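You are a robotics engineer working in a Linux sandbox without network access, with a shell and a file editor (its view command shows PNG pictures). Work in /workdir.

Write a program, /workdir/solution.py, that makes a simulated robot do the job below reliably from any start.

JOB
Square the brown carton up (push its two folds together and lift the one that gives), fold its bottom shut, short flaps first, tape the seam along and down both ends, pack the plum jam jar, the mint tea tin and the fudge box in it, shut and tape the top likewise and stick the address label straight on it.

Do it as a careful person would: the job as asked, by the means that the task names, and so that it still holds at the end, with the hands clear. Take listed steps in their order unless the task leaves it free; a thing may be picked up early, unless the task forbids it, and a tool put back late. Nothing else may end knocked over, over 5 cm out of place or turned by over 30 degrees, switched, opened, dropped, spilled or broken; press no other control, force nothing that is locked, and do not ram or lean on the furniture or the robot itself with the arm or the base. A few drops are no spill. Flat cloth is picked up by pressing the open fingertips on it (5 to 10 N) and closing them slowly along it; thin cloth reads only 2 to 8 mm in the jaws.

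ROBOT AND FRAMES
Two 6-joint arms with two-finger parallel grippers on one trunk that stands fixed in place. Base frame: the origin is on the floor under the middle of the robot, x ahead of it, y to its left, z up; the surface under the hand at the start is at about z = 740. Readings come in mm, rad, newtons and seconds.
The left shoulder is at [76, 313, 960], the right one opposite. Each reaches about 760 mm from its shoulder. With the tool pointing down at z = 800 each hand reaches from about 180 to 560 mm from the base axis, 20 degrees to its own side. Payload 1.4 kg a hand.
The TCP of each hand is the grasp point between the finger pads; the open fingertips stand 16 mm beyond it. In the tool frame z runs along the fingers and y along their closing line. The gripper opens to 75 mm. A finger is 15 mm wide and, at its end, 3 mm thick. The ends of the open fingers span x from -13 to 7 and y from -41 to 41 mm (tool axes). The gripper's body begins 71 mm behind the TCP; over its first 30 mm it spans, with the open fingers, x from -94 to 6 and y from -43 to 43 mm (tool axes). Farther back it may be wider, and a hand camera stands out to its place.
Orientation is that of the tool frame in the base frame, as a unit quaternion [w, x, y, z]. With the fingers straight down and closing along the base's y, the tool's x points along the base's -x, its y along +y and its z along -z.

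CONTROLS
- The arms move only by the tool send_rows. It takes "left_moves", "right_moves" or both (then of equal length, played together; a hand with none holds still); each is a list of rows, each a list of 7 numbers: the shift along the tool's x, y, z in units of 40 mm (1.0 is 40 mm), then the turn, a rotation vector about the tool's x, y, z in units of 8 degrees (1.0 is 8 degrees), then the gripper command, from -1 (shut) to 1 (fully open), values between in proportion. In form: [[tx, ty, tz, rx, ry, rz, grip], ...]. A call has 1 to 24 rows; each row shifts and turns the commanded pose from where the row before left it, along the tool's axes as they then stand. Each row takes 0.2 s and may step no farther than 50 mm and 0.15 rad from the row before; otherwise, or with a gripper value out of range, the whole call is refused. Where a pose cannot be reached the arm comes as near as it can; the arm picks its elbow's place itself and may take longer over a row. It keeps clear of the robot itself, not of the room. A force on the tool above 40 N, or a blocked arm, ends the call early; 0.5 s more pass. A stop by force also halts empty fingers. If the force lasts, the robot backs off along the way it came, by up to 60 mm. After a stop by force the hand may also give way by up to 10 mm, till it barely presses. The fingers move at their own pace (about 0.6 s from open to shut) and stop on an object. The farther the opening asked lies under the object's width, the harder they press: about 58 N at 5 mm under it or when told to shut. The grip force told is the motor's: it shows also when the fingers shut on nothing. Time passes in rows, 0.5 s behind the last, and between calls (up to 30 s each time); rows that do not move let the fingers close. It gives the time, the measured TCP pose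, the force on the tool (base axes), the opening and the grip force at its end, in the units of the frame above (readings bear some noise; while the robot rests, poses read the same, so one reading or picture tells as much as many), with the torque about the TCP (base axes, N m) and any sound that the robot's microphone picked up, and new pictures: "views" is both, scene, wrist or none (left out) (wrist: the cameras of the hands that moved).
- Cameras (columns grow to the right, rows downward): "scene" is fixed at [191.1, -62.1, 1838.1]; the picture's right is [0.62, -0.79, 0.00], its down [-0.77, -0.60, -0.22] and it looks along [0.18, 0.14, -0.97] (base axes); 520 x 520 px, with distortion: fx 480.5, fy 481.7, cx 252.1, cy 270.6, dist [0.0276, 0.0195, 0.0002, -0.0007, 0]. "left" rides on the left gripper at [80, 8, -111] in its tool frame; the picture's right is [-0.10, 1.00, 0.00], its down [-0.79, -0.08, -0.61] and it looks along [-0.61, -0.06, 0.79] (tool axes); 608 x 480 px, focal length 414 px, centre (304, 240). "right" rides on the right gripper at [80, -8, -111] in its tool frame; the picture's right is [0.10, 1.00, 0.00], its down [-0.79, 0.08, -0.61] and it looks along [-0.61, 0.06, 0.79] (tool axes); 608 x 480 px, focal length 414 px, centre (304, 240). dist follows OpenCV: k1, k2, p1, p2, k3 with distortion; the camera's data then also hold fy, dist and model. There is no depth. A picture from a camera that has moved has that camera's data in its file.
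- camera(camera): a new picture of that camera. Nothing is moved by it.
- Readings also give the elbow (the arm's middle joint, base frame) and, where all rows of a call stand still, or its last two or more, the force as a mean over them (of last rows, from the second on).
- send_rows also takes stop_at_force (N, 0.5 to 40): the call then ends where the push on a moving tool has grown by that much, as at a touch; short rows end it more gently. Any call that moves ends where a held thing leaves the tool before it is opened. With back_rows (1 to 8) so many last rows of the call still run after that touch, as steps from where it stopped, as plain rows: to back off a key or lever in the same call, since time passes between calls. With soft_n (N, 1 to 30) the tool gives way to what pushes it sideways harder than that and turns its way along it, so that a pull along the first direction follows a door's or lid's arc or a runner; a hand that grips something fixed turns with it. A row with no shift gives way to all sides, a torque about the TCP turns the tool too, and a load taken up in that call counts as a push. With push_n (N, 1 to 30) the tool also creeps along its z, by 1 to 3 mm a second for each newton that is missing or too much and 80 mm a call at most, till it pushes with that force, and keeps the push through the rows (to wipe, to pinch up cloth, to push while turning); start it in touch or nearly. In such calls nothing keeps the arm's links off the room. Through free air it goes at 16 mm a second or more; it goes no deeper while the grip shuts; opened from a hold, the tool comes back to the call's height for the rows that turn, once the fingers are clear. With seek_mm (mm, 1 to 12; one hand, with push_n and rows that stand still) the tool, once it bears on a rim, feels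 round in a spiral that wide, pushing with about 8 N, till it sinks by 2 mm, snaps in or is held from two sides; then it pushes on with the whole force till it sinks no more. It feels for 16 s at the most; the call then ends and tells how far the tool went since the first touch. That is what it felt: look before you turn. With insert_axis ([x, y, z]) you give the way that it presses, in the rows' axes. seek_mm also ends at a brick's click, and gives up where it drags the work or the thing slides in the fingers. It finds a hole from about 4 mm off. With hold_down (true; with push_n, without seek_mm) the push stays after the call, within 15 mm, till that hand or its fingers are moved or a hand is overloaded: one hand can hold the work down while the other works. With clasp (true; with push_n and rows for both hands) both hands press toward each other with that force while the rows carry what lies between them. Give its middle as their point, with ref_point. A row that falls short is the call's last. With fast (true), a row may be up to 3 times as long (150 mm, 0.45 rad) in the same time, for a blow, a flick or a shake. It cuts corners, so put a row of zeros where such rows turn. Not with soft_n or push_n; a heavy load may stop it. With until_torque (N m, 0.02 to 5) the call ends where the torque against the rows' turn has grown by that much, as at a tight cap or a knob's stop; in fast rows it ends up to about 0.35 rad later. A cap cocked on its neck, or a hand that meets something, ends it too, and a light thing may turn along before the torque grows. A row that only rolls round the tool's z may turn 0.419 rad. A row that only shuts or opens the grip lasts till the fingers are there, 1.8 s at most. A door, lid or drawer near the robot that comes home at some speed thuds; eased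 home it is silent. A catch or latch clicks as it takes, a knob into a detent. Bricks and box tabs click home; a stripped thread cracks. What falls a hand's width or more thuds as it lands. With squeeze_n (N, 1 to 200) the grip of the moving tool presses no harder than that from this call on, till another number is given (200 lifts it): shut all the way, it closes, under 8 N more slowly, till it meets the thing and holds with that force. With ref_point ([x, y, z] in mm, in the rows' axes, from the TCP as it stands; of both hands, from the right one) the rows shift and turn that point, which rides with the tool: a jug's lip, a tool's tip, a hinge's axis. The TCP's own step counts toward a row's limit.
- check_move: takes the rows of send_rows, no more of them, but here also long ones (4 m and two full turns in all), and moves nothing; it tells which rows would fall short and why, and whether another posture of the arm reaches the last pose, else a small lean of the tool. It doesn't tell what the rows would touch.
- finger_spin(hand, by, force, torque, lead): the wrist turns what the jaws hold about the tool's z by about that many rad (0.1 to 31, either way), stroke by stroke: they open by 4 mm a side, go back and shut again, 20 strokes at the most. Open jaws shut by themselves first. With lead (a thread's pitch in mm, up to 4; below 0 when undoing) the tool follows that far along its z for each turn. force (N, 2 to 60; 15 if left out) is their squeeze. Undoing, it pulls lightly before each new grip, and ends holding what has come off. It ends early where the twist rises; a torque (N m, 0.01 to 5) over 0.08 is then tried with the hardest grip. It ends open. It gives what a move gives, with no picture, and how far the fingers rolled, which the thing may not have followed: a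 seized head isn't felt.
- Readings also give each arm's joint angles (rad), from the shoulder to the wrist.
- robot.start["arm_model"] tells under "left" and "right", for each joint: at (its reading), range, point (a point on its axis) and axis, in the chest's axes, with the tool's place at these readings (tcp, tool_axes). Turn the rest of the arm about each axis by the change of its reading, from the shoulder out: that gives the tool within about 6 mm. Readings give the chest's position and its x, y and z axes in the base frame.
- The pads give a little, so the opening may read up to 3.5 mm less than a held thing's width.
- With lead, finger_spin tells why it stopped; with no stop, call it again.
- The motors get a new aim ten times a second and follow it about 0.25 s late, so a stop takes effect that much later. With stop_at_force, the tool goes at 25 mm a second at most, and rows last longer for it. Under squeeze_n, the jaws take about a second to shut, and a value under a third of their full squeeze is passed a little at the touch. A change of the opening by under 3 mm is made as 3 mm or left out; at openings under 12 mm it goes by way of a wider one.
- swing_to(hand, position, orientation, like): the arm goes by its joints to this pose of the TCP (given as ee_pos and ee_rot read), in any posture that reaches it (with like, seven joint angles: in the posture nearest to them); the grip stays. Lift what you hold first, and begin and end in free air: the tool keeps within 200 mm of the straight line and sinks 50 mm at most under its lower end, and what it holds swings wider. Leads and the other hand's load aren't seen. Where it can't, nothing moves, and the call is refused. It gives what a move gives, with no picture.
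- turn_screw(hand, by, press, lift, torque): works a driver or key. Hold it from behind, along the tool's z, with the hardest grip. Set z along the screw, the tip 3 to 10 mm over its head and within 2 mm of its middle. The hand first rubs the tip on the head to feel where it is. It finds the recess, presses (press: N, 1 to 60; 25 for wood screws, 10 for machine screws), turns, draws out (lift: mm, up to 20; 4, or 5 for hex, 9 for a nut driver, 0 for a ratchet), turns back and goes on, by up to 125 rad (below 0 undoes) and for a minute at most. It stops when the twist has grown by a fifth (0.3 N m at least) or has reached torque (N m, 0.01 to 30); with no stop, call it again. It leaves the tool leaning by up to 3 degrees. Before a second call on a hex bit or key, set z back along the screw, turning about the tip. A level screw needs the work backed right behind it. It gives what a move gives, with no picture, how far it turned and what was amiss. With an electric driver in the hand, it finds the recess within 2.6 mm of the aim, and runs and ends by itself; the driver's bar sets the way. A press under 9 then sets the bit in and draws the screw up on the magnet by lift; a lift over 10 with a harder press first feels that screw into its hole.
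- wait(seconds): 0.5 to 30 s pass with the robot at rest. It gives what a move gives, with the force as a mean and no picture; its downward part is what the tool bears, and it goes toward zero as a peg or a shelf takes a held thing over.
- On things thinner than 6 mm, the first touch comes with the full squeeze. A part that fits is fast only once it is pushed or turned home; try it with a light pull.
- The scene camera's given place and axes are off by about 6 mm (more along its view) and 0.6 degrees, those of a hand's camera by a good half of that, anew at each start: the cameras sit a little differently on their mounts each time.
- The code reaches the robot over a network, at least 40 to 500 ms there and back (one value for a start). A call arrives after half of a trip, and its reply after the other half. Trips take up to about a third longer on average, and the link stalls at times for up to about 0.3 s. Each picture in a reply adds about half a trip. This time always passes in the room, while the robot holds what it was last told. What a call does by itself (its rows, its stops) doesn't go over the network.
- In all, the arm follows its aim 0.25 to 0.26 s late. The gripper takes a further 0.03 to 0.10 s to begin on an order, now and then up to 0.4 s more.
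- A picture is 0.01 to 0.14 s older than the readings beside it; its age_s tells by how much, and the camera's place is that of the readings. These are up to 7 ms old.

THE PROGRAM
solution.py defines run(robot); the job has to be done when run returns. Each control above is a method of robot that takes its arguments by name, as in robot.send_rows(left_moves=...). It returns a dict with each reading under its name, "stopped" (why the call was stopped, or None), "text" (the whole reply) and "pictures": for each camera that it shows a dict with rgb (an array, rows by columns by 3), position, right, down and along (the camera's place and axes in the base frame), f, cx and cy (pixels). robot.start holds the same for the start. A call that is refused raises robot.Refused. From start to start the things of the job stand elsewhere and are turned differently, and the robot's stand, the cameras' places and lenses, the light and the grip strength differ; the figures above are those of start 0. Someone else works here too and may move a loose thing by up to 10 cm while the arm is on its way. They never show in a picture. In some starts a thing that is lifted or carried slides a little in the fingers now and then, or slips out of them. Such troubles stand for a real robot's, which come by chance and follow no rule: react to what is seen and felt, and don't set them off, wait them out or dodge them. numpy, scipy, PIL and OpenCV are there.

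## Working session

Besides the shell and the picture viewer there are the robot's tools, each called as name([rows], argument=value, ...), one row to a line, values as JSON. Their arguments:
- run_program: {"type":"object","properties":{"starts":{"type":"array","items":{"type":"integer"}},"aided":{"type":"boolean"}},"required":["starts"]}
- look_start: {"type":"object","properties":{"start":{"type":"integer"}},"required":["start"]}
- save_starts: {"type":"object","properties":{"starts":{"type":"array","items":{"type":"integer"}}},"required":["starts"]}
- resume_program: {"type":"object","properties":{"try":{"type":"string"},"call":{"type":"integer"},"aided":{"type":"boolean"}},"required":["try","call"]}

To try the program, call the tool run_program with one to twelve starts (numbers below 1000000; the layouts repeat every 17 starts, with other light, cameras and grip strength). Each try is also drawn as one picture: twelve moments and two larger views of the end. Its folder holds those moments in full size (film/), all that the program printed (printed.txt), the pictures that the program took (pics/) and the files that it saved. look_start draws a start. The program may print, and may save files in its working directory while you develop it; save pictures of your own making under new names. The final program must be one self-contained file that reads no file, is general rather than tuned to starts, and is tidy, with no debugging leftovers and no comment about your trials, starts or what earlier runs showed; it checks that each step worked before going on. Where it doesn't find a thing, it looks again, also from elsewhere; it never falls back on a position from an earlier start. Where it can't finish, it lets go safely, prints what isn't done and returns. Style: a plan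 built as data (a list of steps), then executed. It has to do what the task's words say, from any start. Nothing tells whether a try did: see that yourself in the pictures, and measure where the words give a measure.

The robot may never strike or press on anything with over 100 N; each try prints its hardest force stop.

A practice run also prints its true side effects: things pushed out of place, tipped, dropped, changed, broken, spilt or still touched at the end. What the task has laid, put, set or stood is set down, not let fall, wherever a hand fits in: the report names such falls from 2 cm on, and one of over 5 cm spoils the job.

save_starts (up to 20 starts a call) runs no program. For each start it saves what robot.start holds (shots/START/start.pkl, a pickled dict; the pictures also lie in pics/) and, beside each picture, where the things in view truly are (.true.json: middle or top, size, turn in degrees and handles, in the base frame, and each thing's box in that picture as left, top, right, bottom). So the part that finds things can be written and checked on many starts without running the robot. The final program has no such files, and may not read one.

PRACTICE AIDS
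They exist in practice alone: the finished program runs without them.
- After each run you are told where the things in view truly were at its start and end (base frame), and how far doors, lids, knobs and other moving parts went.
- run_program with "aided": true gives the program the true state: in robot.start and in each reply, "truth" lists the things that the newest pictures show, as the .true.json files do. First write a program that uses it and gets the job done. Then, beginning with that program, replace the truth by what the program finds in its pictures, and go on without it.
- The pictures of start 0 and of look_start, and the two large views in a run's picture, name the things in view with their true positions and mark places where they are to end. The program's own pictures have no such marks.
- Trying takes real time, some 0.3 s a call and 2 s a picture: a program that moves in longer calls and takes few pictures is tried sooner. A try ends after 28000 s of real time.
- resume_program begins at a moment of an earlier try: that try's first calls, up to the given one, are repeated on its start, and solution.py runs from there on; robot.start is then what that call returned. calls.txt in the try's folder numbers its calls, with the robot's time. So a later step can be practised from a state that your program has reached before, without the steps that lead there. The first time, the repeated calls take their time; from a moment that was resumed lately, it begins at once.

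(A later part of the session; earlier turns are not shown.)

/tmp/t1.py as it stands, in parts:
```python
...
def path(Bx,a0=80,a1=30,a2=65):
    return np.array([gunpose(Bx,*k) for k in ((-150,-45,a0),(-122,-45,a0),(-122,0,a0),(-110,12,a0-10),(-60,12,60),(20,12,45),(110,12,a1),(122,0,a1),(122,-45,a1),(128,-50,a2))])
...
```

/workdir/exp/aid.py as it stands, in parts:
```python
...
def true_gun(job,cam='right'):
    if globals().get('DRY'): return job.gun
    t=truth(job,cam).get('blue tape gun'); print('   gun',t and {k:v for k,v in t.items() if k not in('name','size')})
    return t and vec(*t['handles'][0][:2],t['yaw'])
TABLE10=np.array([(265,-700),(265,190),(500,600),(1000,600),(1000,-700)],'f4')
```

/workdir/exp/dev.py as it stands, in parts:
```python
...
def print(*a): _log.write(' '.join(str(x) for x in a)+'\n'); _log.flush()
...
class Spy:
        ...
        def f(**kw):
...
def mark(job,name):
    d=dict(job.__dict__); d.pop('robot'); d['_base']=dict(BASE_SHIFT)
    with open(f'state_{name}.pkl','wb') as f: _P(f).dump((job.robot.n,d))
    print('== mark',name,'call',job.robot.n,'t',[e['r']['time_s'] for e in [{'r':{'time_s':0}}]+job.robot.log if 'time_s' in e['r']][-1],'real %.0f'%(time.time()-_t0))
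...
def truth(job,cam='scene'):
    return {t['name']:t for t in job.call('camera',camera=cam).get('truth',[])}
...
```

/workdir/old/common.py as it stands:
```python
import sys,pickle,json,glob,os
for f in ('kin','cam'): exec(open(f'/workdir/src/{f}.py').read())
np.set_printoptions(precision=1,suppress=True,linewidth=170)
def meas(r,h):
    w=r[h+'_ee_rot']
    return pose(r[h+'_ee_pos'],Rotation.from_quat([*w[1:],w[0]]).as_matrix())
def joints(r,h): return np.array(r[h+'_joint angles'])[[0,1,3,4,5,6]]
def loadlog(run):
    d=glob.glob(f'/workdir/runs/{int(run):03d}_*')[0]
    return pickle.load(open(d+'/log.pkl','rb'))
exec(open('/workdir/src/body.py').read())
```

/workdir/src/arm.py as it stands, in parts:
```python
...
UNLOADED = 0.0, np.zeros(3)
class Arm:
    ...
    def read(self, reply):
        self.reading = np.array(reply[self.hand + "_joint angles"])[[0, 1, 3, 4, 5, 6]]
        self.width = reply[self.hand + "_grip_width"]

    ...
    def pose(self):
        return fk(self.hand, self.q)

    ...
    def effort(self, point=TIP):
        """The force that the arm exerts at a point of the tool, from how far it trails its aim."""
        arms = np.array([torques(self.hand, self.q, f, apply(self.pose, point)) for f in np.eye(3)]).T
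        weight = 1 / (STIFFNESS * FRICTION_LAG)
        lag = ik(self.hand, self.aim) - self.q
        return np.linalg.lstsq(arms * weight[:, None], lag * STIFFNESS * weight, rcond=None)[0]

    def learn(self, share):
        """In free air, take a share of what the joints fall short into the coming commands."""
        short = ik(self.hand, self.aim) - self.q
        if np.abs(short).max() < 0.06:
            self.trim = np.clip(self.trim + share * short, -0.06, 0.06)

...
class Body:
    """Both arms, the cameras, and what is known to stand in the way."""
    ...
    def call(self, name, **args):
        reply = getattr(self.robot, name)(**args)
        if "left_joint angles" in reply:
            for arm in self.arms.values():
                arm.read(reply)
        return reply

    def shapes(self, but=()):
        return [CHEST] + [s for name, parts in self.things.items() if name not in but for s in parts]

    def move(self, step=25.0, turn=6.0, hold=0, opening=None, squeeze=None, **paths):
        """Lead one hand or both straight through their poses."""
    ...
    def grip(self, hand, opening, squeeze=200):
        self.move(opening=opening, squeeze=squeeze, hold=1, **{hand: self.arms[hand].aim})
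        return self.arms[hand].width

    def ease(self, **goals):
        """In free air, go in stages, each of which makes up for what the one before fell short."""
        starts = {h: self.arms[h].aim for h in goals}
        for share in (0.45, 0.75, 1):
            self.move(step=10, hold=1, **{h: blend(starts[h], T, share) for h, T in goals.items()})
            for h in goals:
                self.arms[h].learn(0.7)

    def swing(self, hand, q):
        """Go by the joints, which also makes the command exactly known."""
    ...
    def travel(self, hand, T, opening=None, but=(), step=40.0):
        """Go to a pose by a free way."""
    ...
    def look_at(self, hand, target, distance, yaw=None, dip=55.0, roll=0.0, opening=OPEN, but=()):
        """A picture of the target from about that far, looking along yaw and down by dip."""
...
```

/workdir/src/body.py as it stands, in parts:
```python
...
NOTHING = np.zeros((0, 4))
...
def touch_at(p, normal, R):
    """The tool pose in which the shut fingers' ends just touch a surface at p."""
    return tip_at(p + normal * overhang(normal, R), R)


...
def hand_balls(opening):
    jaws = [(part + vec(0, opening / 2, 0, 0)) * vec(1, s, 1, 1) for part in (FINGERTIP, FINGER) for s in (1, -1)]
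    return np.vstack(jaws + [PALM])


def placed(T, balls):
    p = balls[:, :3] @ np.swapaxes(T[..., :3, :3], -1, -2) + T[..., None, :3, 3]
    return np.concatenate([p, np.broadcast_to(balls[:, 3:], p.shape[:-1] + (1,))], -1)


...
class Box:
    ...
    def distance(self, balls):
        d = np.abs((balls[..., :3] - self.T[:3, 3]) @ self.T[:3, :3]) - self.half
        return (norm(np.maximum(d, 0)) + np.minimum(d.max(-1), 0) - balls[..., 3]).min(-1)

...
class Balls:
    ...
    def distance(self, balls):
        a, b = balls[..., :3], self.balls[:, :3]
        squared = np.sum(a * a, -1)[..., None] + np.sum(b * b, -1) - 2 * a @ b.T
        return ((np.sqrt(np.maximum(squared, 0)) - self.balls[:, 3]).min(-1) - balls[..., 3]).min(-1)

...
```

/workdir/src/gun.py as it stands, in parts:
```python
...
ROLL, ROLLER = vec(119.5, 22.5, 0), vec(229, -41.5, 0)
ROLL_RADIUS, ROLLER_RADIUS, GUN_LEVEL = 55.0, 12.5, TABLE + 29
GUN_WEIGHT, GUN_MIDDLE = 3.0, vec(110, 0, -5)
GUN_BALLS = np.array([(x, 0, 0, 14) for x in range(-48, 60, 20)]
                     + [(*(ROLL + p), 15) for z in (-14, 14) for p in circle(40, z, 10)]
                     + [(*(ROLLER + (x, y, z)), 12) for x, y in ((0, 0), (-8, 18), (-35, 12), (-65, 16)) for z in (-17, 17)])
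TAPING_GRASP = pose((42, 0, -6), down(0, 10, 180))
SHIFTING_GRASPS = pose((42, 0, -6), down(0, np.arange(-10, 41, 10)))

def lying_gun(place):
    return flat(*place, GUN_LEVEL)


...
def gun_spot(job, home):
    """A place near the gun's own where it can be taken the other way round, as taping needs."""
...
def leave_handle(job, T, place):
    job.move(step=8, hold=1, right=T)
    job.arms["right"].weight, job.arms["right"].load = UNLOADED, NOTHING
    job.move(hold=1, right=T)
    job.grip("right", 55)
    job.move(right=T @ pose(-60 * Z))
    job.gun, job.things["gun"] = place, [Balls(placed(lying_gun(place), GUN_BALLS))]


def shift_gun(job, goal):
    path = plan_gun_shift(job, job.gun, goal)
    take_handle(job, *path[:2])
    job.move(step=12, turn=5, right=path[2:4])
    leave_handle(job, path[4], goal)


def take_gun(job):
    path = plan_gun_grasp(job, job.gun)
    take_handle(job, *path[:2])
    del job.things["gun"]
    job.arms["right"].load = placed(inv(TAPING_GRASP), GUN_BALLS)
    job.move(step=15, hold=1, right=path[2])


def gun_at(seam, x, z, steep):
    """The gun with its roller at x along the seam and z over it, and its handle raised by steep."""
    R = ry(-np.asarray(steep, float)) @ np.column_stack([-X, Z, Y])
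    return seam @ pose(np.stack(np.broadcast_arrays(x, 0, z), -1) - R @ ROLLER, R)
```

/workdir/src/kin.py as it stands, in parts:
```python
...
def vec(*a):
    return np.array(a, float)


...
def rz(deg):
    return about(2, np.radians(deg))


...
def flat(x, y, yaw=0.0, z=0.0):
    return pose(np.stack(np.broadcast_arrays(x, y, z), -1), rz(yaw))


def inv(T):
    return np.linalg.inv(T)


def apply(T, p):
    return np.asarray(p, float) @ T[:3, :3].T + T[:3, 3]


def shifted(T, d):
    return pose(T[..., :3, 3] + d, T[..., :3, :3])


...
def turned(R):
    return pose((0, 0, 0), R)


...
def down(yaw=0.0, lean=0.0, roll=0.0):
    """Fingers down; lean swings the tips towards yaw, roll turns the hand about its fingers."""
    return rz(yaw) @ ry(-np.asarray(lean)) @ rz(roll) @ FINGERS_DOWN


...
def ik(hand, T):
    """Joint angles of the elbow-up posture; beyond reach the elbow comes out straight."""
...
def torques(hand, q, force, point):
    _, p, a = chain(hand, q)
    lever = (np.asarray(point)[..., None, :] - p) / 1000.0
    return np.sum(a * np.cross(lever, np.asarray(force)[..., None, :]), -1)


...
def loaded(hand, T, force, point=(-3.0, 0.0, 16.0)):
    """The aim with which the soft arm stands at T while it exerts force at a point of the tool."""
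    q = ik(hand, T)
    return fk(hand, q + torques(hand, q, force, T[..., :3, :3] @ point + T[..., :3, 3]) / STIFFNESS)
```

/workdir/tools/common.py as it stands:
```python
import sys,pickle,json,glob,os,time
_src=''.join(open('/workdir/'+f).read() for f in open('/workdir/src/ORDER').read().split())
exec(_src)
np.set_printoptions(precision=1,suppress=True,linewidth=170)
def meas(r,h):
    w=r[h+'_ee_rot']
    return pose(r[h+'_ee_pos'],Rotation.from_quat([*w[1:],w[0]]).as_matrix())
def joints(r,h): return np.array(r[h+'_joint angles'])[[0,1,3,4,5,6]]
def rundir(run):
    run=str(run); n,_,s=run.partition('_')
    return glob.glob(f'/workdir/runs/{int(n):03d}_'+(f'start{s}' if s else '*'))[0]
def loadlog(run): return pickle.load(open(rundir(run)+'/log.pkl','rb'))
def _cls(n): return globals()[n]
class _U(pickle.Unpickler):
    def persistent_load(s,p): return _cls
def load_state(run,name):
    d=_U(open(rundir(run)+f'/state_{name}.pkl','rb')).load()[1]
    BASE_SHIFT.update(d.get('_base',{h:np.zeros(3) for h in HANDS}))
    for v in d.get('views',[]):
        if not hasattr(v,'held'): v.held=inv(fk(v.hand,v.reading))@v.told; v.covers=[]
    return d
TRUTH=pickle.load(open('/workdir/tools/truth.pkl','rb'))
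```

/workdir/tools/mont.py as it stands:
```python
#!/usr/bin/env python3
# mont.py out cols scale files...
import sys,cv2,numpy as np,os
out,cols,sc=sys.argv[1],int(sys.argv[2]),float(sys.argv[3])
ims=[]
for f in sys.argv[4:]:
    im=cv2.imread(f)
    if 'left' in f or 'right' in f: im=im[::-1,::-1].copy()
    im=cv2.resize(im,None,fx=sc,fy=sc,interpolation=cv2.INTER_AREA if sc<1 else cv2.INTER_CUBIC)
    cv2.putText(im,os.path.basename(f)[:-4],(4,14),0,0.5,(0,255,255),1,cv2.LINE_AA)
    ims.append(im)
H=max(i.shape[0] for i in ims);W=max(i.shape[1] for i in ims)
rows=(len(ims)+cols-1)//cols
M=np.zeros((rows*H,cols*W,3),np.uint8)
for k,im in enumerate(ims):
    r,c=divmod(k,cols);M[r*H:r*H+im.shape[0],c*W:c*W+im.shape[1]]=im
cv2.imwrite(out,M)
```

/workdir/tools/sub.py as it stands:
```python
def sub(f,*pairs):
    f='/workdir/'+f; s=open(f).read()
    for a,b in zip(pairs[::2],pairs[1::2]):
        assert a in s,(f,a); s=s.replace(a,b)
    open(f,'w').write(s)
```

View /tmp/m.png

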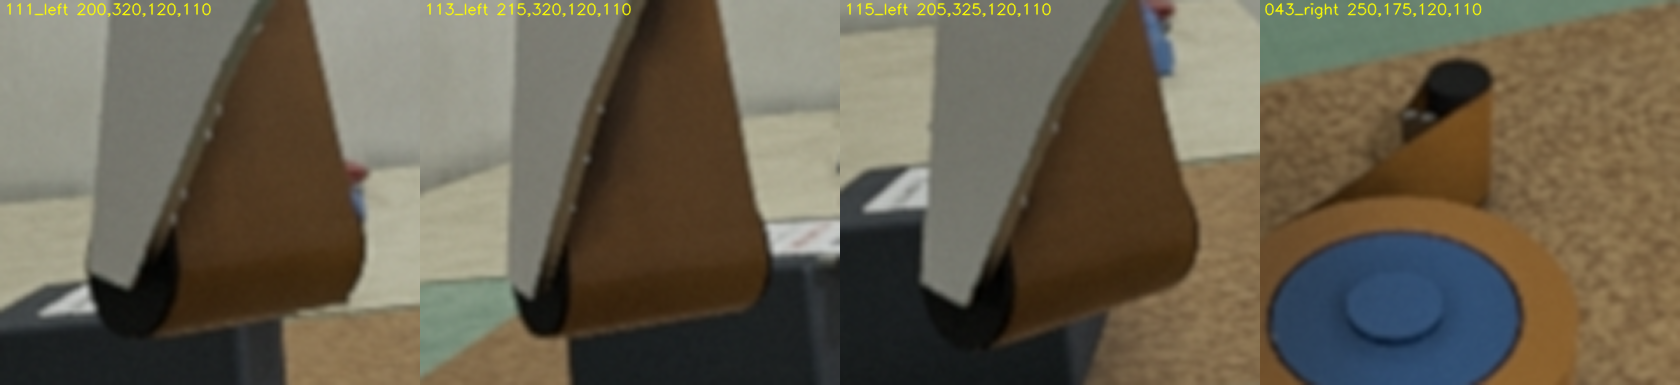

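```bash
cd /workdir && cat > /tmp/s.py <<'E'
exec(open('/workdir/tools/sub.py').read())
sub('src/arm.py','''    def ease(self''','''    def release(self, hand, opening, *away):
        """Open the hand and withdraw it. Opening under load shifts the command, so it is set anew afterwards."""
        arm = self.arms[hand]
        arm.load, arm.weight = NOTHING, UNLOADED
        self.move(hold=1, **{hand: arm.aim})
        self.grip(hand, opening)
        self.move(step=20, **{hand: away})
        self.swing(hand, ik(hand, arm.aim))

    def ease(self''')
sub('src/gun.py','''    job.arms["right"].weight, job.arms["right"].load = UNLOADED, NOTHING
    job.move(hold=1, right=T)
    job.grip("right", 55)
    job.move(right=T @ pose(-60 * Z))
''','''    job.release("right", 55, T @ pose(-60 * Z))
''','''SHIFTING_GRASPS = pose((42, 0, -6), down(0, np.arange(-10, 41, 10)))''','''SHIFTING_GRASPS = pose((22, 0, -4), down(0, np.arange(20, 51, 10)))''',
'''TAPING_GRASP = pose((42, 0, -6), down(0, 10, 180))''','''TAPING_GRASP = pose((38, 0, -6), down(0, 10, 180))''')
E
python3 /tmp/s.py
python3 - <<'E'
exec(open('/workdir/tools/common.py').read())
B=Balls(GUN_BALLS[6:])
for G in list(SHIFTING_GRASPS)+[TAPING_GRASP]: print([B.distance(placed(G,hand_balls(w))) for w in (22,55)], placed(G,hand_balls(22))[:,2].min())
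E
cat > exp/g1.py <<'E'
RESUME=('19','survey')
DRY_=lambda: globals().get('DRY')
def gunshow(job):
    a=job.arms['right']; G=a.pose@inv(TAPING_GRASP); print('  ',job.robot.n,'h',G[:3,3],'c',apply(G,(93.5,16,0)),'r',apply(G,ROLLER),'F',a.effort(apply(inv(TAPING_GRASP),ROLLER)),'trim',a.trim*57); return G
def main(job):
    job.worth=0; job.table=TABLE10; job.things['carton']=job.carton.shapes()
    job.gun=job.gun_home=vec(380,-511,1); job.things['gun']=[Balls(placed(lying_gun(job.gun),GUN_BALLS))]
    spot=gun_spot(job,job.gun); print('# spot',spot)
    if DRY_(): Body.grip=lambda *a:20
    shift_gun(job,spot); job.gun=true_gun(job); mark(job,'shifted')
    take_gun(job); gunshow(job); true_gun(job)
    job.travel('right',flat(400,-130,10,900)@turned(rz(35))@TAPING_GRASP); G=gunshow(job); true_gun(job,'scene')
    if not DRY_():
        for yaw,dip,d in ((-60,30,200),(-30,5,200)): job.look_at('left',apply(G,ROLLER-10*X),d,yaw,dip)
    job.travel('left',pose((380,330,950),down(-20,30)),0)
    seam=flat(450,20,135,752)
    job.travel('right',gun_at(seam,-60,50,45)@TAPING_GRASP); gunshow(job);true_gun(job,'scene')
    mark(job,'held')
E
tools/b exp/g1.py 10
```

```text
[np.float64(13.271443294469634), np.float64(15.371442488704105)] -17.584084643519482
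[np.float64(19.950184951604328), np.float64(21.737773607735768)] -17.258330249197705
[np.float64(24.636833787730374), np.float64(24.484907680942115)] -16.52972819929287
[np.float64(25.323110651278306), np.float64(24.651399936026742)] -15.420416698400924
[np.float64(18.921550794102252), np.float64(18.13102424567385)] -20.538982565828007
resume 019_start10 call 66
# spot [ 360. -531.   41.]
    ~~~~~~~~~~^^^^^^^^^^^^^^^^^^^^^^^^^^^^^^^^^^^^^^^^^^^^^^^^^^^^^^^^^^^
  File "solution.py", line 616, in travel
    self.move(step=42, turn=7, hold=1, opening=opening, **{hand: aims[1:] + [T]})
    ~~~~~~~~~^^^^^^^^^^^^^^^^^^^^^^^^^^^^^^^^^^^^^^^^^^^^^^^^^^^^^^^^^^^^^^^^^^^^
  File "solution.py", line 544, in move
    raise Failed(f"the {h} arm cannot reach")
sol.Failed: the right arm cannot reach
```

resume_program(try="019_start10", call=66, aided=true)

```text
start 10: the program ran to its end; ended at 123 s after 20 calls; force stops 0; side effects: pk gun is still touched; picture: runs/031_start10/film.png
truly, at the start (base frame, mm): brown carton middle [449.0, 54.0, 742.0], turned -93.0 degrees; plum jam jar middle [568.0, 406.0, 778.0], turned -66.0 degrees; brown carton inside top [404.0, 57.0, 818.0], turned -93.0 degrees; mint tea tin middle [611.0, 310.0, 779.0], turned -66.0 degrees; fudge box middle [513.0, 320.0, 764.0], turned -64.0 degrees; address label middle [485.0, -311.0, 815.0], turned -96.0 degrees; brown carton back bottom flap middle [352.0, -91.0, 751.0], turned to 0.0 degrees (shut 90.0, open 0.0); brown carton back wall middle [441.0, -95.0, 751.0], turned to 178.0 degrees (shut 90.0, open 0.0); brown carton front bottom flap middle [360.0, 59.0, 742.0], turned to 0.0 degrees (shut 90.0, open 0.0); brown carton left bottom flap middle [366.0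, 94.0, 748.0], turned to 0.0 degrees (shut 90.0, open 0.0); brown carton left wall middle [451.0, 89.0, 748.0], turned to 2.0 degrees (shut 90.0, open 0.0); brown carton back top flap middle [530.0, -100.0, 751.0], turned to 0.0 degrees (shut 90.0, open 0.0); brown carton front top flap middle [538.0, 50.0, 742.0], turned to 0.0 degrees (shut 90.0, open 0.0); brown carton left top flap middle [536.0, 85.0, 748.0], turned to 0.0 degrees (shut 90.0, open 0.0); label feeder middle [511.0, -314.0, 777.0], turned -96.0 degrees
truly, at the end (base frame, mm): plum jam jar middle [568.0, 406.0, 778.0], turned -66.0 degrees; brown carton inside top [404.0, 57.0, 818.0], turned -93.0 degrees; mint tea tin middle [611.0, 310.0, 779.0], turned -66.0 degrees; fudge box middle [513.0, 320.0, 764.0], turned -64.0 degrees; address label middle [485.0, -311.0, 815.0], turned -96.0 degrees; blue tape gun middle [416.0, -458.0, 874.0], turned 40.0 degrees; label feeder middle [511.0, -314.0, 777.0], turned -96.0 degrees; gift tray middle [554.0, 339.0, 746.0], turned -66.0 degrees; checked napkin middle [480.0, -819.0, 757.0], its own corners [[427.0, -816.0, 765.0], [489.0, -907.0, 743.0], [456.0, -861.0, 772.0], [420.0, -708.0, 743.0]], 19% lying open; brown carton left wall middle [451.0, 89.0, 748.0], turned to 2.0 degrees (shut 90.0, open 0.0); brown carton left bottom flap middle [366.0, 94.0, 748.0], turned to 0.0 degrees (shut 90.0, open 0.0); brown carton left top flap middle [536.0, 85.0, 748.0], turned to 0.0 degrees (shut 90.0, open 0.0); brown carton front bottom flap middle [360.0, 59.0, 742.0], turned to 0.0 degrees (shut 90.0, open 0.0); brown carton back wall middle [441.0, -95.0, 751.0], turned to 178.0 degrees (shut 90.0, open 0.0); brown carton back bottom flap middle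 [352.0, -91.0, 751.0], turned to 0.0 degrees (shut 90.0, open 0.0); brown carton front top flap middle [538.0, 50.0, 742.0], turned to 0.0 degrees (shut 90.0, open 0.0)
truly, parts that move: brown carton back bottom flap turns from 90 (shut) to 0 (open) degrees: 0 at the start, 0 to 0 on the way, 0 at the end; brown carton back wall turns from 90 (shut) to 0 (open) degrees: 178 at the start, 178 to 178 on the way, 178 at the end; brown carton front bottom flap turns from 90 (shut) to 0 (open) degrees: 0 at the start, 0 to 0 on the way, 0 at the end; brown carton left bottom flap turns from 90 (shut) to 0 (open) degrees: 0 at the start, 0 to 0 on the way, 0 at the end; brown carton left wall turns from 90 (shut) to 0 (open) degrees: 2 at the start, 2 to 2 on the way, 2 at the end; brown carton back top flap turns from 90 (shut) to 0 (open) degrees: 0 at the start, 0 to 0 on the way, 0 at the end; brown carton front top flap turns from 90 (shut) to 0 (open) degrees: 0 at the start, 0 to 0 on the way, 0 at the end; brown carton left top flap turns from 90 (shut) to 0 (open) degrees: 0 at the start, 0 to 0 on the way, 0 at the end
```

```bash
cd /workdir && cat $(tools/last)/out.txt $(tools/last)/trace.txt; d=$(tools/last); tools/mont.py /tmp/m.png 2 1.3 $d/pics/*left.png
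```

```text
# spot [ 360. -531.   41.]
   gun {'centre': [419.0, -459.0, 769.0], 'yaw': 41.0, 'tilt': 0, 'foot_top_z': [740.0, 798.0], 'handles': [[359.0, -533.0, 769.0]]}
== mark shifted call 78 t 105.8 real 21
   85 h [ 357.9 -530.8  876.2] c [ 418.2 -457.5  875.5] r [ 558.3 -412.4  873.3] F [-1.2 -0.6  1.2] trim [ 0.1 -0.  -0.3  0.4  0.4  0.3]
   gun {'centre': [416.0, -458.0, 874.0], 'yaw': 40.0, 'tilt': 1, 'foot_top_z': [841.0, 907.0], 'handles': [[356.0, -532.0, 875.0]]}
Traceback (most recent call last):
  File "solution.py", line 1294, in run
    try: main(job)
         ~~~~^^^^^
  File "solution.py", line 1368, in main
    job.travel('right',flat(400,-130,10,900)@turned(rz(35))@TAPING_GRASP); G=gunshow(job); true_gun(job,'scene')
    ~~~~~~~~~~^^^^^^^^^^^^^^^^^^^^^^^^^^^^^^^^^^^^^^^^^^^^^^^^^^^^^^^^^^^
  File "solution.py", line 616, in travel
    self.move(step=42, turn=7, hold=1, opening=opening, **{hand: aims[1:] + [T]})
    ~~~~~~~~~^^^^^^^^^^^^^^^^^^^^^^^^^^^^^^^^^^^^^^^^^^^^^^^^^^^^^^^^^^^^^^^^^^^^
  File "solution.py", line 544, in move
    raise Failed(f"the {h} arm cannot reach")
<run_path>.Failed: the right arm cannot reach

67 travel:616 t92 r [ 381.6 -512.9 806.4] F[ 0.3 0. -0.6] w55
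68 take_handle:1198 t93 r [ 391.9 -511.1 779.9] F[-0.3 0. 0.4] w55
69 take_handle:1198 t94 r [ 398.3 -509.5 763.2] F[-0.2 0. 0.3] w55
70 take_handle:1198 t95 r [ 401.2 -510.4 749.2] F[ 0.3 -0. -0.3] w55
71 take_handle:1199 t97 r [ 403.6 -510.9 749.5] F[-0.1 0.1 0.1] w22
72 shift_gun:1215 t100 r [ 373.2 -517.9 760.8] F[0.4 0.6 1.2] w22
73 leave_handle:1207 t101 r [ 376.3 -518.1 750.9] F[ 0.1 0.4 -0.6] w22
74 release:564 t102 r [ 376. -518.4 750.8] F[ 0.1 0.5 -0.6] w22
75 release:565 t104 r [ 375.8 -518.7 750.8] F[ 0.2 0.6 -0.6] w55
76 release:566 t105 r [ 360.2 -528.4 804.2] F[ 0.1 -0.2 0.5] w55
77 swing:582 t106 r [ 359.7 -528.5 803.7] F[ 0.1 -0.1 0.8] w55
79 travel:616 t112 r [ 365.9 -534.7 848.7] F[ 0.1 -0.1 -0.1] w55
80 travel:616 t116 r [ 383.7 -508.6 808.1] F[ 0.2 0.1 -0.6] w55
81 take_handle:1198 t117 r [ 389.1 -506.9 781.3] F[ 0. -0. -0.3] w55
82 take_handle:1198 t118 r [ 391.7 -505.3 762.4] F[-0.1 -0. -0.2] w55
83 take_handle:1198 t120 r [ 394.6 -501.5 750.2] F[-0.5 -0.2 0.6] w55
84 take_handle:1199 t121 r [ 393.8 -501.3 747.9] F[-0.8 -0.3 1.4] w22
85 take_gun:1224 t123 r [ 392.1 -500.9 855.8] F[-0.4 -0.5 2.3] w22[ WARN:0@0.007] global loadsave.cpp:275 findDecoder imread_('/workdir/runs/031_start10/pics/*left.png'): can't open/read file: check file path/integrity
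Traceback (most recent call last):
  File "/workdir/tools/mont.py", line 8, in <module>
    if 'left' in f or 'right' in f: im=im[::-1,::-1].copy()
                                       ~~^^^^^^^^^^^
TypeError: 'NoneType' object is not subscriptable
```

View /tmp/m.png

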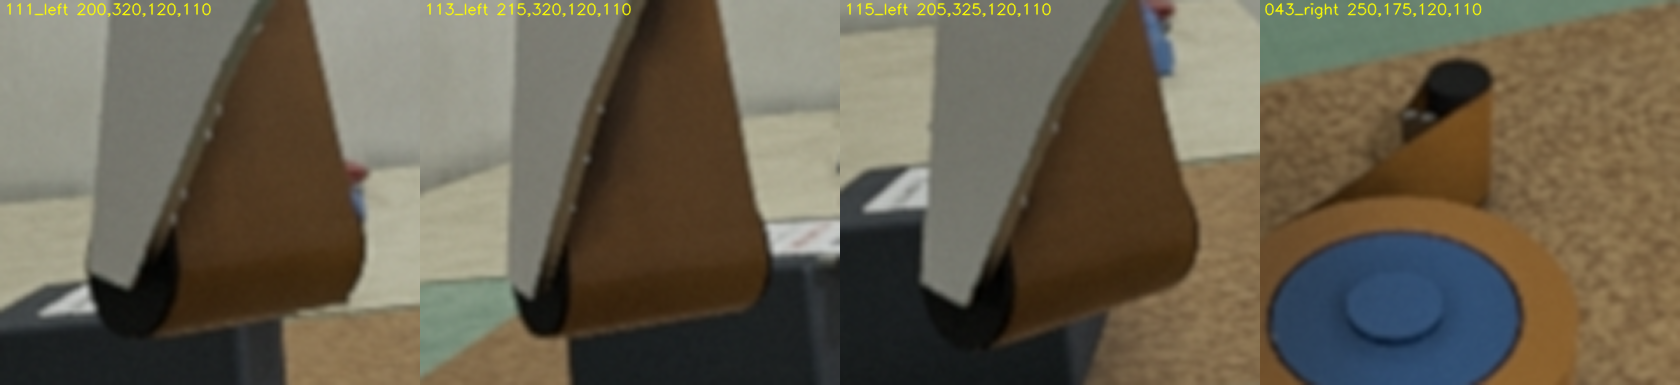

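```bash
cd /workdir && cat > /tmp/s.py <<'E'
exec(open('/workdir/tools/sub.py').read())
sub('src/gun.py','''    job.move(step=15, hold=1, right=path[2])
''','''    job.move(step=15, hold=1, right=path[2])
    job.arms["right"].weigh()
''','GUN_MIDDLE = 3.0','GUN_MIDDLE = 4.0')
sub('src/arm.py','''    def learn(self''','''    def weigh(self):
        weight, middle = self.weight
        self.weight = weight + np.clip(self.effort(middle)[2], -weight / 2, weight / 2), middle

    def learn(self''')
E
python3 /tmp/s.py
cat >> exp/aid.py <<'E'
DRY_=lambda: globals().get('DRY')
def gunshow(job):
    a=job.arms['right']; G=a.pose@inv(TAPING_GRASP); print('  ',job.robot.n,'h',G[:3,3],'c',apply(G,(93.5,16,0)),'r',apply(G,ROLLER),'F',a.effort(apply(inv(TAPING_GRASP),ROLLER)),'trim',a.trim*57,'W %.1f'%a.weight[0]); return G
E
cat > exp/g1.py <<'E'
RESUME=('31','shifted')
def main(job):
    if DRY_(): Body.grip=lambda *a:20
    take_gun(job); gunshow(job); true_gun(job)
    seam=flat(450,20,135,752)
    job.travel('right',gun_at(flat(450,20,135,752),0,120,20)@TAPING_GRASP); G=gunshow(job); true_gun(job,'scene')
    job.travel('right',gun_at(flat(480,50,150,752),0,150,100)@TAPING_GRASP); G=gunshow(job); true_gun(job,'scene')
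    job.travel('right',gun_at(flat(480,50,150,752),0,150,150)@TAPING_GRASP); G=gunshow(job); true_gun(job,'scene')
    if not DRY_():
        for yaw,dip,d in ((-90,15,200),(-50,25,200)): job.look_at('left',apply(G,ROLLER-10*X),d,yaw,dip)
    job.travel('left',pose((380,330,950),down(-20,30)),0)
    job.travel('right',gun_at(seam,-60,50,45)@TAPING_GRASP); gunshow(job);true_gun(job,'scene')
    mark(job,'held')
E
tools/b exp/g1.py 10
```

```text
resume 031_start10 call 78
```

resume_program(try="031_start10", call=78, aided=true)

```text
start 10: the program ran to its end; ended at 154 s after 22 calls; force stops 0; side effects: pk gun is still touched; picture: runs/032_start10/film.png
truly, at the start (base frame, mm): brown carton middle [449.0, 54.0, 742.0], turned -93.0 degrees; plum jam jar middle [568.0, 406.0, 778.0], turned -66.0 degrees; brown carton inside top [404.0, 57.0, 818.0], turned -93.0 degrees; mint tea tin middle [611.0, 310.0, 779.0], turned -66.0 degrees; fudge box middle [513.0, 320.0, 764.0], turned -64.0 degrees; address label middle [485.0, -311.0, 815.0], turned -96.0 degrees; brown carton back bottom flap middle [352.0, -91.0, 751.0], turned to 0.0 degrees (shut 90.0, open 0.0); brown carton back wall middle [441.0, -95.0, 751.0], turned to 178.0 degrees (shut 90.0, open 0.0); brown carton front bottom flap middle [360.0, 59.0, 742.0], turned to 0.0 degrees (shut 90.0, open 0.0); brown carton left bottom flap middle [366.0, 94.0, 748.0], turned to 0.0 degrees (shut 90.0, open 0.0); brown carton left wall middle [451.0, 89.0, 748.0], turned to 2.0 degrees (shut 90.0, open 0.0); brown carton back top flap middle [530.0, -100.0, 751.0], turned to 0.0 degrees (shut 90.0, open 0.0); brown carton front top flap middle [538.0, 50.0, 742.0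], turned to 0.0 degrees (shut 90.0, open 0.0); brown carton left top flap middle [536.0, 85.0, 748.0], turned to 0.0 degrees (shut 90.0, open 0.0); label feeder middle [511.0, -314.0, 777.0], turned -96.0 degrees
truly, at the end (base frame, mm): plum jam jar middle [568.0, 406.0, 778.0], turned -66.0 degrees; mint tea tin middle [611.0, 310.0, 779.0], turned -66.0 degrees; fudge box middle [513.0, 320.0, 764.0], turned -64.0 degrees; address label middle [485.0, -311.0, 815.0], turned -96.0 degrees; blue tape gun middle [453.0, 19.0, 935.0], turned -43.0 degrees; brown carton left wall middle [451.0, 89.0, 748.0], turned to 2.0 degrees (shut 90.0, open 0.0); brown carton left bottom flap middle [366.0, 94.0, 748.0], turned to 0.0 degrees (shut 90.0, open 0.0); brown carton front bottom flap middle [360.0, 59.0, 742.0], turned to 0.0 degrees (shut 90.0, open 0.0); brown carton left top flap middle [536.0, 85.0, 748.0], turned to 0.0 degrees (shut 90.0, open 0.0); brown carton front top flap middle [538.0, 50.0, 742.0], turned to 0.0 degrees (shut 90.0, open 0.0); brown carton back wall middle [441.0, -95.0, 751.0], turned to 178.0 degrees (shut 90.0, open 0.0); brown carton back bottom flap middle [352.0, -91.0, 751.0], turned to 0.0 degrees (shut 90.0, open 0.0); gift tray middle [554.0, 339.0, 746.0], turned -66.0 degrees; brown carton back top flap middle [530.0, -100.0, 751.0], turned to 0.0 degrees (shut 90.0, open 0.0); label feeder middle [511.0, -314.0, 777.0], turned -96.0 degrees
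truly, parts that move: brown carton back bottom flap turns from 90 (shut) to 0 (open) degrees: 0 at the start, 0 to 0 on the way, 0 at the end; brown carton back wall turns from 90 (shut) to 0 (open) degrees: 178 at the start, 178 to 178 on the way, 178 at the end; brown carton front bottom flap turns from 90 (shut) to 0 (open) degrees: 0 at the start, 0 to 0 on the way, 0 at the end; brown carton left bottom flap turns from 90 (shut) to 0 (open) degrees: 0 at the start, 0 to 0 on the way, 0 at the end; brown carton left wall turns from 90 (shut) to 0 (open) degrees: 2 at the start, 2 to 2 on the way, 2 at the end; brown carton back top flap turns from 90 (shut) to 0 (open) degrees: 0 at the start, 0 to 0 on the way, 0 at the end; brown carton front top flap turns from 90 (shut) to 0 (open) degrees: 0 at the start, 0 to 0 on the way, 0 at the end; brown carton left top flap turns from 90 (shut) to 0 (open) degrees: 0 at the start, 0 to 0 on the way, 0 at the end
```

```bash
cd /workdir && cat $(tools/last)/out.txt; d=$(tools/last); tools/mont.py /tmp/m.png 2 1.3 $d/pics/*left.png
```

```text
   85 h [ 360.2 -529.9  878.3] c [ 420.1 -456.4  878.7] r [ 560.  -410.6  878.7] F [-1.2 -0.7  0.7] trim [ 0.  -0.  -0.3  0.5  0.5 -0. ] W 5.2
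   gun {'centre': [417.0, -457.0, 876.0], 'yaw': 41.0, 'tilt': 0, 'foot_top_z': [846.0, 906.0], 'handles': [[357.0, -531.0, 876.0]]}
   88 h [307.2 164.9 997.9] c [372.9  98.7 980.7] r [449.8  23.7 880. ] F [ 1.7  0.  -1.1] trim [-0.2  0.1  0.2  0.7  0.   0.3] W 5.2
   gun {'centre': [367.0, 97.0, 976.0], 'yaw': -44.0, 'tilt': 92, 'foot_top_z': [864.0, 1087.0], 'handles': [[300.0, 162.0, 991.0]]}
   90 h [ 551.7    8.5 1116.9] c [ 550.1    9.3 1022. ] r [479.7  51.  899.7] F [-0.1 -0.7 -0.3] trim [-0.1 -0.  -0.1  1.2 -0.2 -0.3] W 5.2
   gun {'centre': [546.0, 6.0, 1018.0], 'yaw': 145.0, 'tilt': 91, 'foot_top_z': [856.0, 1181.0], 'handles': [[546.0, 5.0, 1114.0]]}
   92 h [666.5 -60.2 986.6] c [602.7 -24.  926.4] r [475.8  48.6 909.3] F [0.3 0.2 0. ] trim [-0.1  0.8 -0.6  0.6 -0.1 -0.2] W 5.2
   gun {'centre': [602.0, -27.0, 923.0], 'yaw': 149.0, 'tilt': 90, 'foot_top_z': [792.0, 1053.0], 'handles': [[664.0, -64.0, 984.0]]}
   99 h [402.5  76.6 993. ] c [457.6  21.9 938.6] r [497.7 -16.8 802.3] F [-1.  -0.1  0.4] trim [-0.1 -0.   0.3  0.8 -0.2 -0.1] W 5.2
   gun {'centre': [452.0, 19.0, 934.0], 'yaw': -43.0, 'tilt': 91, 'foot_top_z': [782.0, 1087.0], 'handles': [[395.0, 73.0, 988.0]]}
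== mark held call 100 t 154.1 real 91
```

View /tmp/m.png

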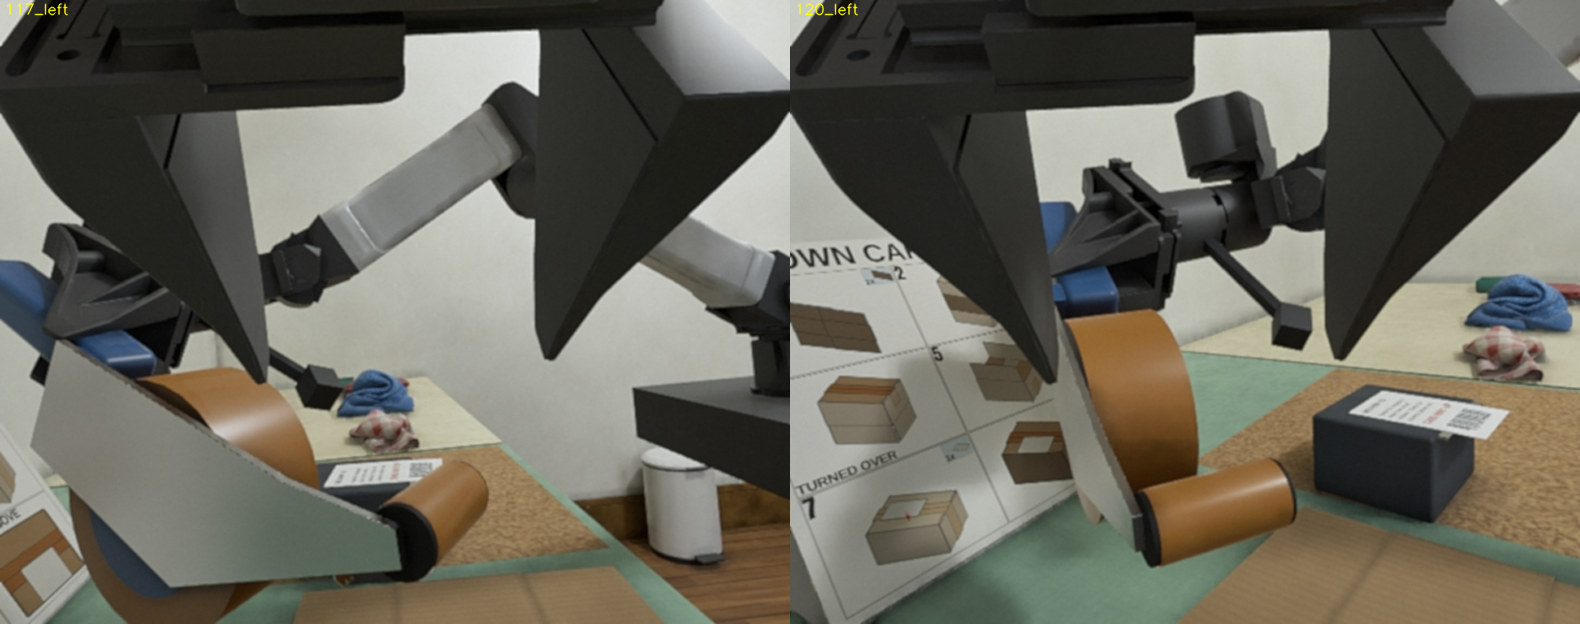

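```bash
cd /workdir && cat > exp/g2.py <<'E'
RESUME=('32','held')
def main(job):
    seam=flat(450,20,135,749); P=apply(inv(TAPING_GRASP),ROLLER)
    L=touch_at(vec(540,125,746),Z,down(-20,35))
    job.travel('left',shifted(L,30*Z),0); job.move(step=8,left=[L,loaded('left',L,-14*Z)])
    def aim(x,z,st,f): return loaded('right',gun_at(seam,x,z,st)@TAPING_GRASP,seam[:3,:3]@vec(f[0],0,f[1]),P)
    def go(*ks):
        job.move(step=8,turn=4,hold=1,right=[aim(*k) for k in ks]); G=job.arms['right'].pose@inv(TAPING_GRASP); r=job.robot.last
        T=job.arms['right'].aim; a=job.arms['right']
        J=np.array([torques('right',a.q,f,apply(a.pose,P)) for f in np.eye(3)]).T
        print(job.robot.n,ks[-1],apply(inv(seam),apply(G,ROLLER)),'st %.0f'%np.degrees(np.arctan2(-G[2,0],G[2,1])),'F',a.effort(P)@seam[:3,:3],np.array(r['right_contact_force'])@seam[:3,:3],[t for t in r.get('truth',[]) if 'tape' in t['name'] and 'gun' not in t['name']])
    go((-60,12.5,45,(0,0)),(-60,12.5,45,(0,-5)))
    go((-30,12.5,45,(1,-5)))
    go((10,12.5,45,(1,-5)))
    go((50,12.5,45,(1,-5))); job.call('camera',camera='left'); print(truth(job).keys())
    go((50,12.5,90,(1,-5)))
    go((55,15,120,(1,-2)))
    go((60,25,140,(1,0))); job.call('camera',camera='left')
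    go((80,35,145,(3,0)))
    go((90,70,145,(3,0))); job.call('camera',camera='left')
    go((90,120,100,(0,0)))
    if not DRY_():
        job.move(left=shifted(L,50*Z)); job.look_at('left',vec(450,20,750),260,-60,45); print(truth(job).keys())
E
tools/b exp/g2.py 10
```

```text
resume 032_start10 call 100
```

resume_program(try="032_start10", call=100, aided=true)

```text
start 10: the program ran to its end; ended at 194 s after 20 calls; force stops 0; side effects: pk gun is still touched; picture: runs/033_start10/film.png
truly, at the start (base frame, mm): brown carton middle [449.0, 54.0, 742.0], turned -93.0 degrees; plum jam jar middle [568.0, 406.0, 778.0], turned -66.0 degrees; brown carton inside top [404.0, 57.0, 818.0], turned -93.0 degrees; mint tea tin middle [611.0, 310.0, 779.0], turned -66.0 degrees; fudge box middle [513.0, 320.0, 764.0], turned -64.0 degrees; address label middle [485.0, -311.0, 815.0], turned -96.0 degrees; brown carton back bottom flap middle [352.0, -91.0, 751.0], turned to 0.0 degrees (shut 90.0, open 0.0); brown carton back wall middle [441.0, -95.0, 751.0], turned to 178.0 degrees (shut 90.0, open 0.0); brown carton front bottom flap middle [360.0, 59.0, 742.0], turned to 0.0 degrees (shut 90.0, open 0.0); brown carton left bottom flap middle [366.0, 94.0, 748.0], turned to 0.0 degrees (shut 90.0, open 0.0); brown carton left wall middle [451.0, 89.0, 748.0], turned to 2.0 degrees (shut 90.0, open 0.0); brown carton back top flap middle [530.0, -100.0, 751.0], turned to 0.0 degrees (shut 90.0, open 0.0); brown carton front top flap middle [538.0, 50.0, 742.0], turned to 0.0 degrees (shut 90.0, open 0.0); brown carton left top flap middle [536.0, 85.0, 748.0], turned to 0.0 degrees (shut 90.0, open 0.0); label feeder middle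 [511.0, -314.0, 777.0], turned -96.0 degrees
truly, at the end (base frame, mm): brown carton middle [445.0, 55.0, 742.0], turned -92.0 degrees; plum jam jar middle [568.0, 406.0, 778.0], turned -66.0 degrees; brown carton inside top [401.0, 56.0, 818.0], turned -92.0 degrees; mint tea tin middle [611.0, 310.0, 779.0], turned -66.0 degrees; fudge box middle [513.0, 320.0, 764.0], turned -64.0 degrees; address label middle [485.0, -311.0, 815.0], turned -96.0 degrees; blue tape gun middle [438.0, 24.0, 991.0], turned 125.0 degrees; brown carton left bottom flap middle [361.0, 92.0, 748.0], turned to 0.0 degrees (shut 90.0, open 0.0); brown carton left wall middle [446.0, 90.0, 748.0], turned to 2.0 degrees (shut 90.0, open 0.0); brown carton front bottom flap middle [356.0, 57.0, 742.0], turned to 0.0 degrees (shut 90.0, open 0.0); brown carton left top flap middle [531.0, 87.0, 748.0], turned to 0.4 degrees (shut 90.0, open 0.0); brown carton front top flap middle [534.0, 52.0, 742.0], turned to 0.0 degrees (shut 90.0, open 0.0); brown carton back bottom flap middle [352.0, -92.0, 751.0], turned to 0.0 degrees (shut 90.0, open 0.0); brown carton back wall middle [441.0, -95.0, 751.0], turned to 178.0 degrees (shut 90.0, open 0.0); gift tray middle [554.0, 339.0, 746.0], turned -66.0 degrees; brown carton back top flap middle [529.0, -98.0, 751.0], turned to 0.0 degrees (shut 90.0, open 0.0)
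truly, parts that move: brown carton back bottom flap turns from 90 (shut) to 0 (open) degrees: 0 at the start, 0 to 0 on the way, 0 at the end; brown carton back wall turns from 90 (shut) to 0 (open) degrees: 178 at the start, 178 to 178 on the way, 178 at the end; brown carton front bottom flap turns from 90 (shut) to 0 (open) degrees: 0 at the start, 0 to 0 on the way, 0 at the end; brown carton left bottom flap turns from 90 (shut) to 0 (open) degrees: 0 at the start, 0 to 0 on the way, 0 at the end; brown carton left wall turns from 90 (shut) to 0 (open) degrees: 2 at the start, 2 to 2 on the way, 2 at the end; brown carton back top flap turns from 90 (shut) to 0 (open) degrees: 0 at the start, 0 to 0 on the way, 0 at the end; brown carton front top flap turns from 90 (shut) to 0 (open) degrees: 0 at the start, 0 to 0 on the way, 0 at the end; brown carton left top flap turns from 90 (shut) to 0 (open) degrees: 0 at the start, 0 to 0.4 on the way, 0.4 at the end
```

```bash
cd /workdir && cat $(tools/last)/out.txt | cut -c1-260; d=$(tools/last); tools/mont.py /tmp/m.png 3 0.9 $d/pics/*.png
```

```text
103 (-60, 12.5, 45, (0, -5)) [-58.5  -0.7  14.6] st 45 F [-0.6 -0.7 -5.9] [ 0.5 -0.1  2.2] []
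104 (-30, 12.5, 45, (1, -5)) [-27.6  -1.9  14.5] st 45 F [ 0.1 -1.1 -6.2] [-1.8  3.   2.1] []
105 (10, 12.5, 45, (1, -5)) [13.  -2.8 15.3] st 45 F [ 0.4 -0.8 -5.9] [-2.3  2.5  1.3] []
106 (50, 12.5, 45, (1, -5)) [56.9 -5.  15.3] st 46 F [ 0.4 -0.4 -5.4] [-2.4  3.5  1.5] []
dict_keys(['brown carton', 'plum jam jar', 'brown carton inside', 'mint tea tin', 'fudge box', 'address label', 'brown carton left top flap', 'blue tape gun', 'brown carton front top flap', 'brown carton left wall', 'brown carton left bottom flap', 'brown cart
109 (50, 12.5, 90, (1, -5)) [61.8 -6.4 22.6] st 91 F [ 0.3 -0.6 -6.4] [ 1.3 -2.2 -1.2] []
110 (55, 15, 120, (1, -2)) [59.7 -5.8 27.7] st 121 F [ 0.7  0.3 -3.6] [ 1.5  2.9 -1.1] []
111 (60, 25, 140, (1, 0)) [65.2 -1.7 50.8] st 141 F [ 2.1 -1.5 -3.2] [1.5 2.6 2.4] []
113 (80, 35, 145, (3, 0)) [95.7  4.6 63. ] st 147 F [ 2.1 -0.7 -2.8] [-2.  -0.6  1.1] []
114 (90, 70, 145, (3, 0)) [114.8  18.7  78.1] st 149 F [-0.1 -0.1 -1. ] [-1.9 -2.2 -6.8] []
116 (90, 120, 100, (0, 0)) [ 92.5  -2.5 123. ] st 101 F [-0.3  0.3 -0.6] [-1.6  1.  -6.8] []
dict_keys(['brown carton', 'plum jam jar', 'brown carton inside', 'mint tea tin', 'fudge box', 'address label', 'blue tape gun', 'brown carton left bottom flap', 'brown carton left wall', 'brown carton front bottom flap', 'brown carton left top flap', 'brown c
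```

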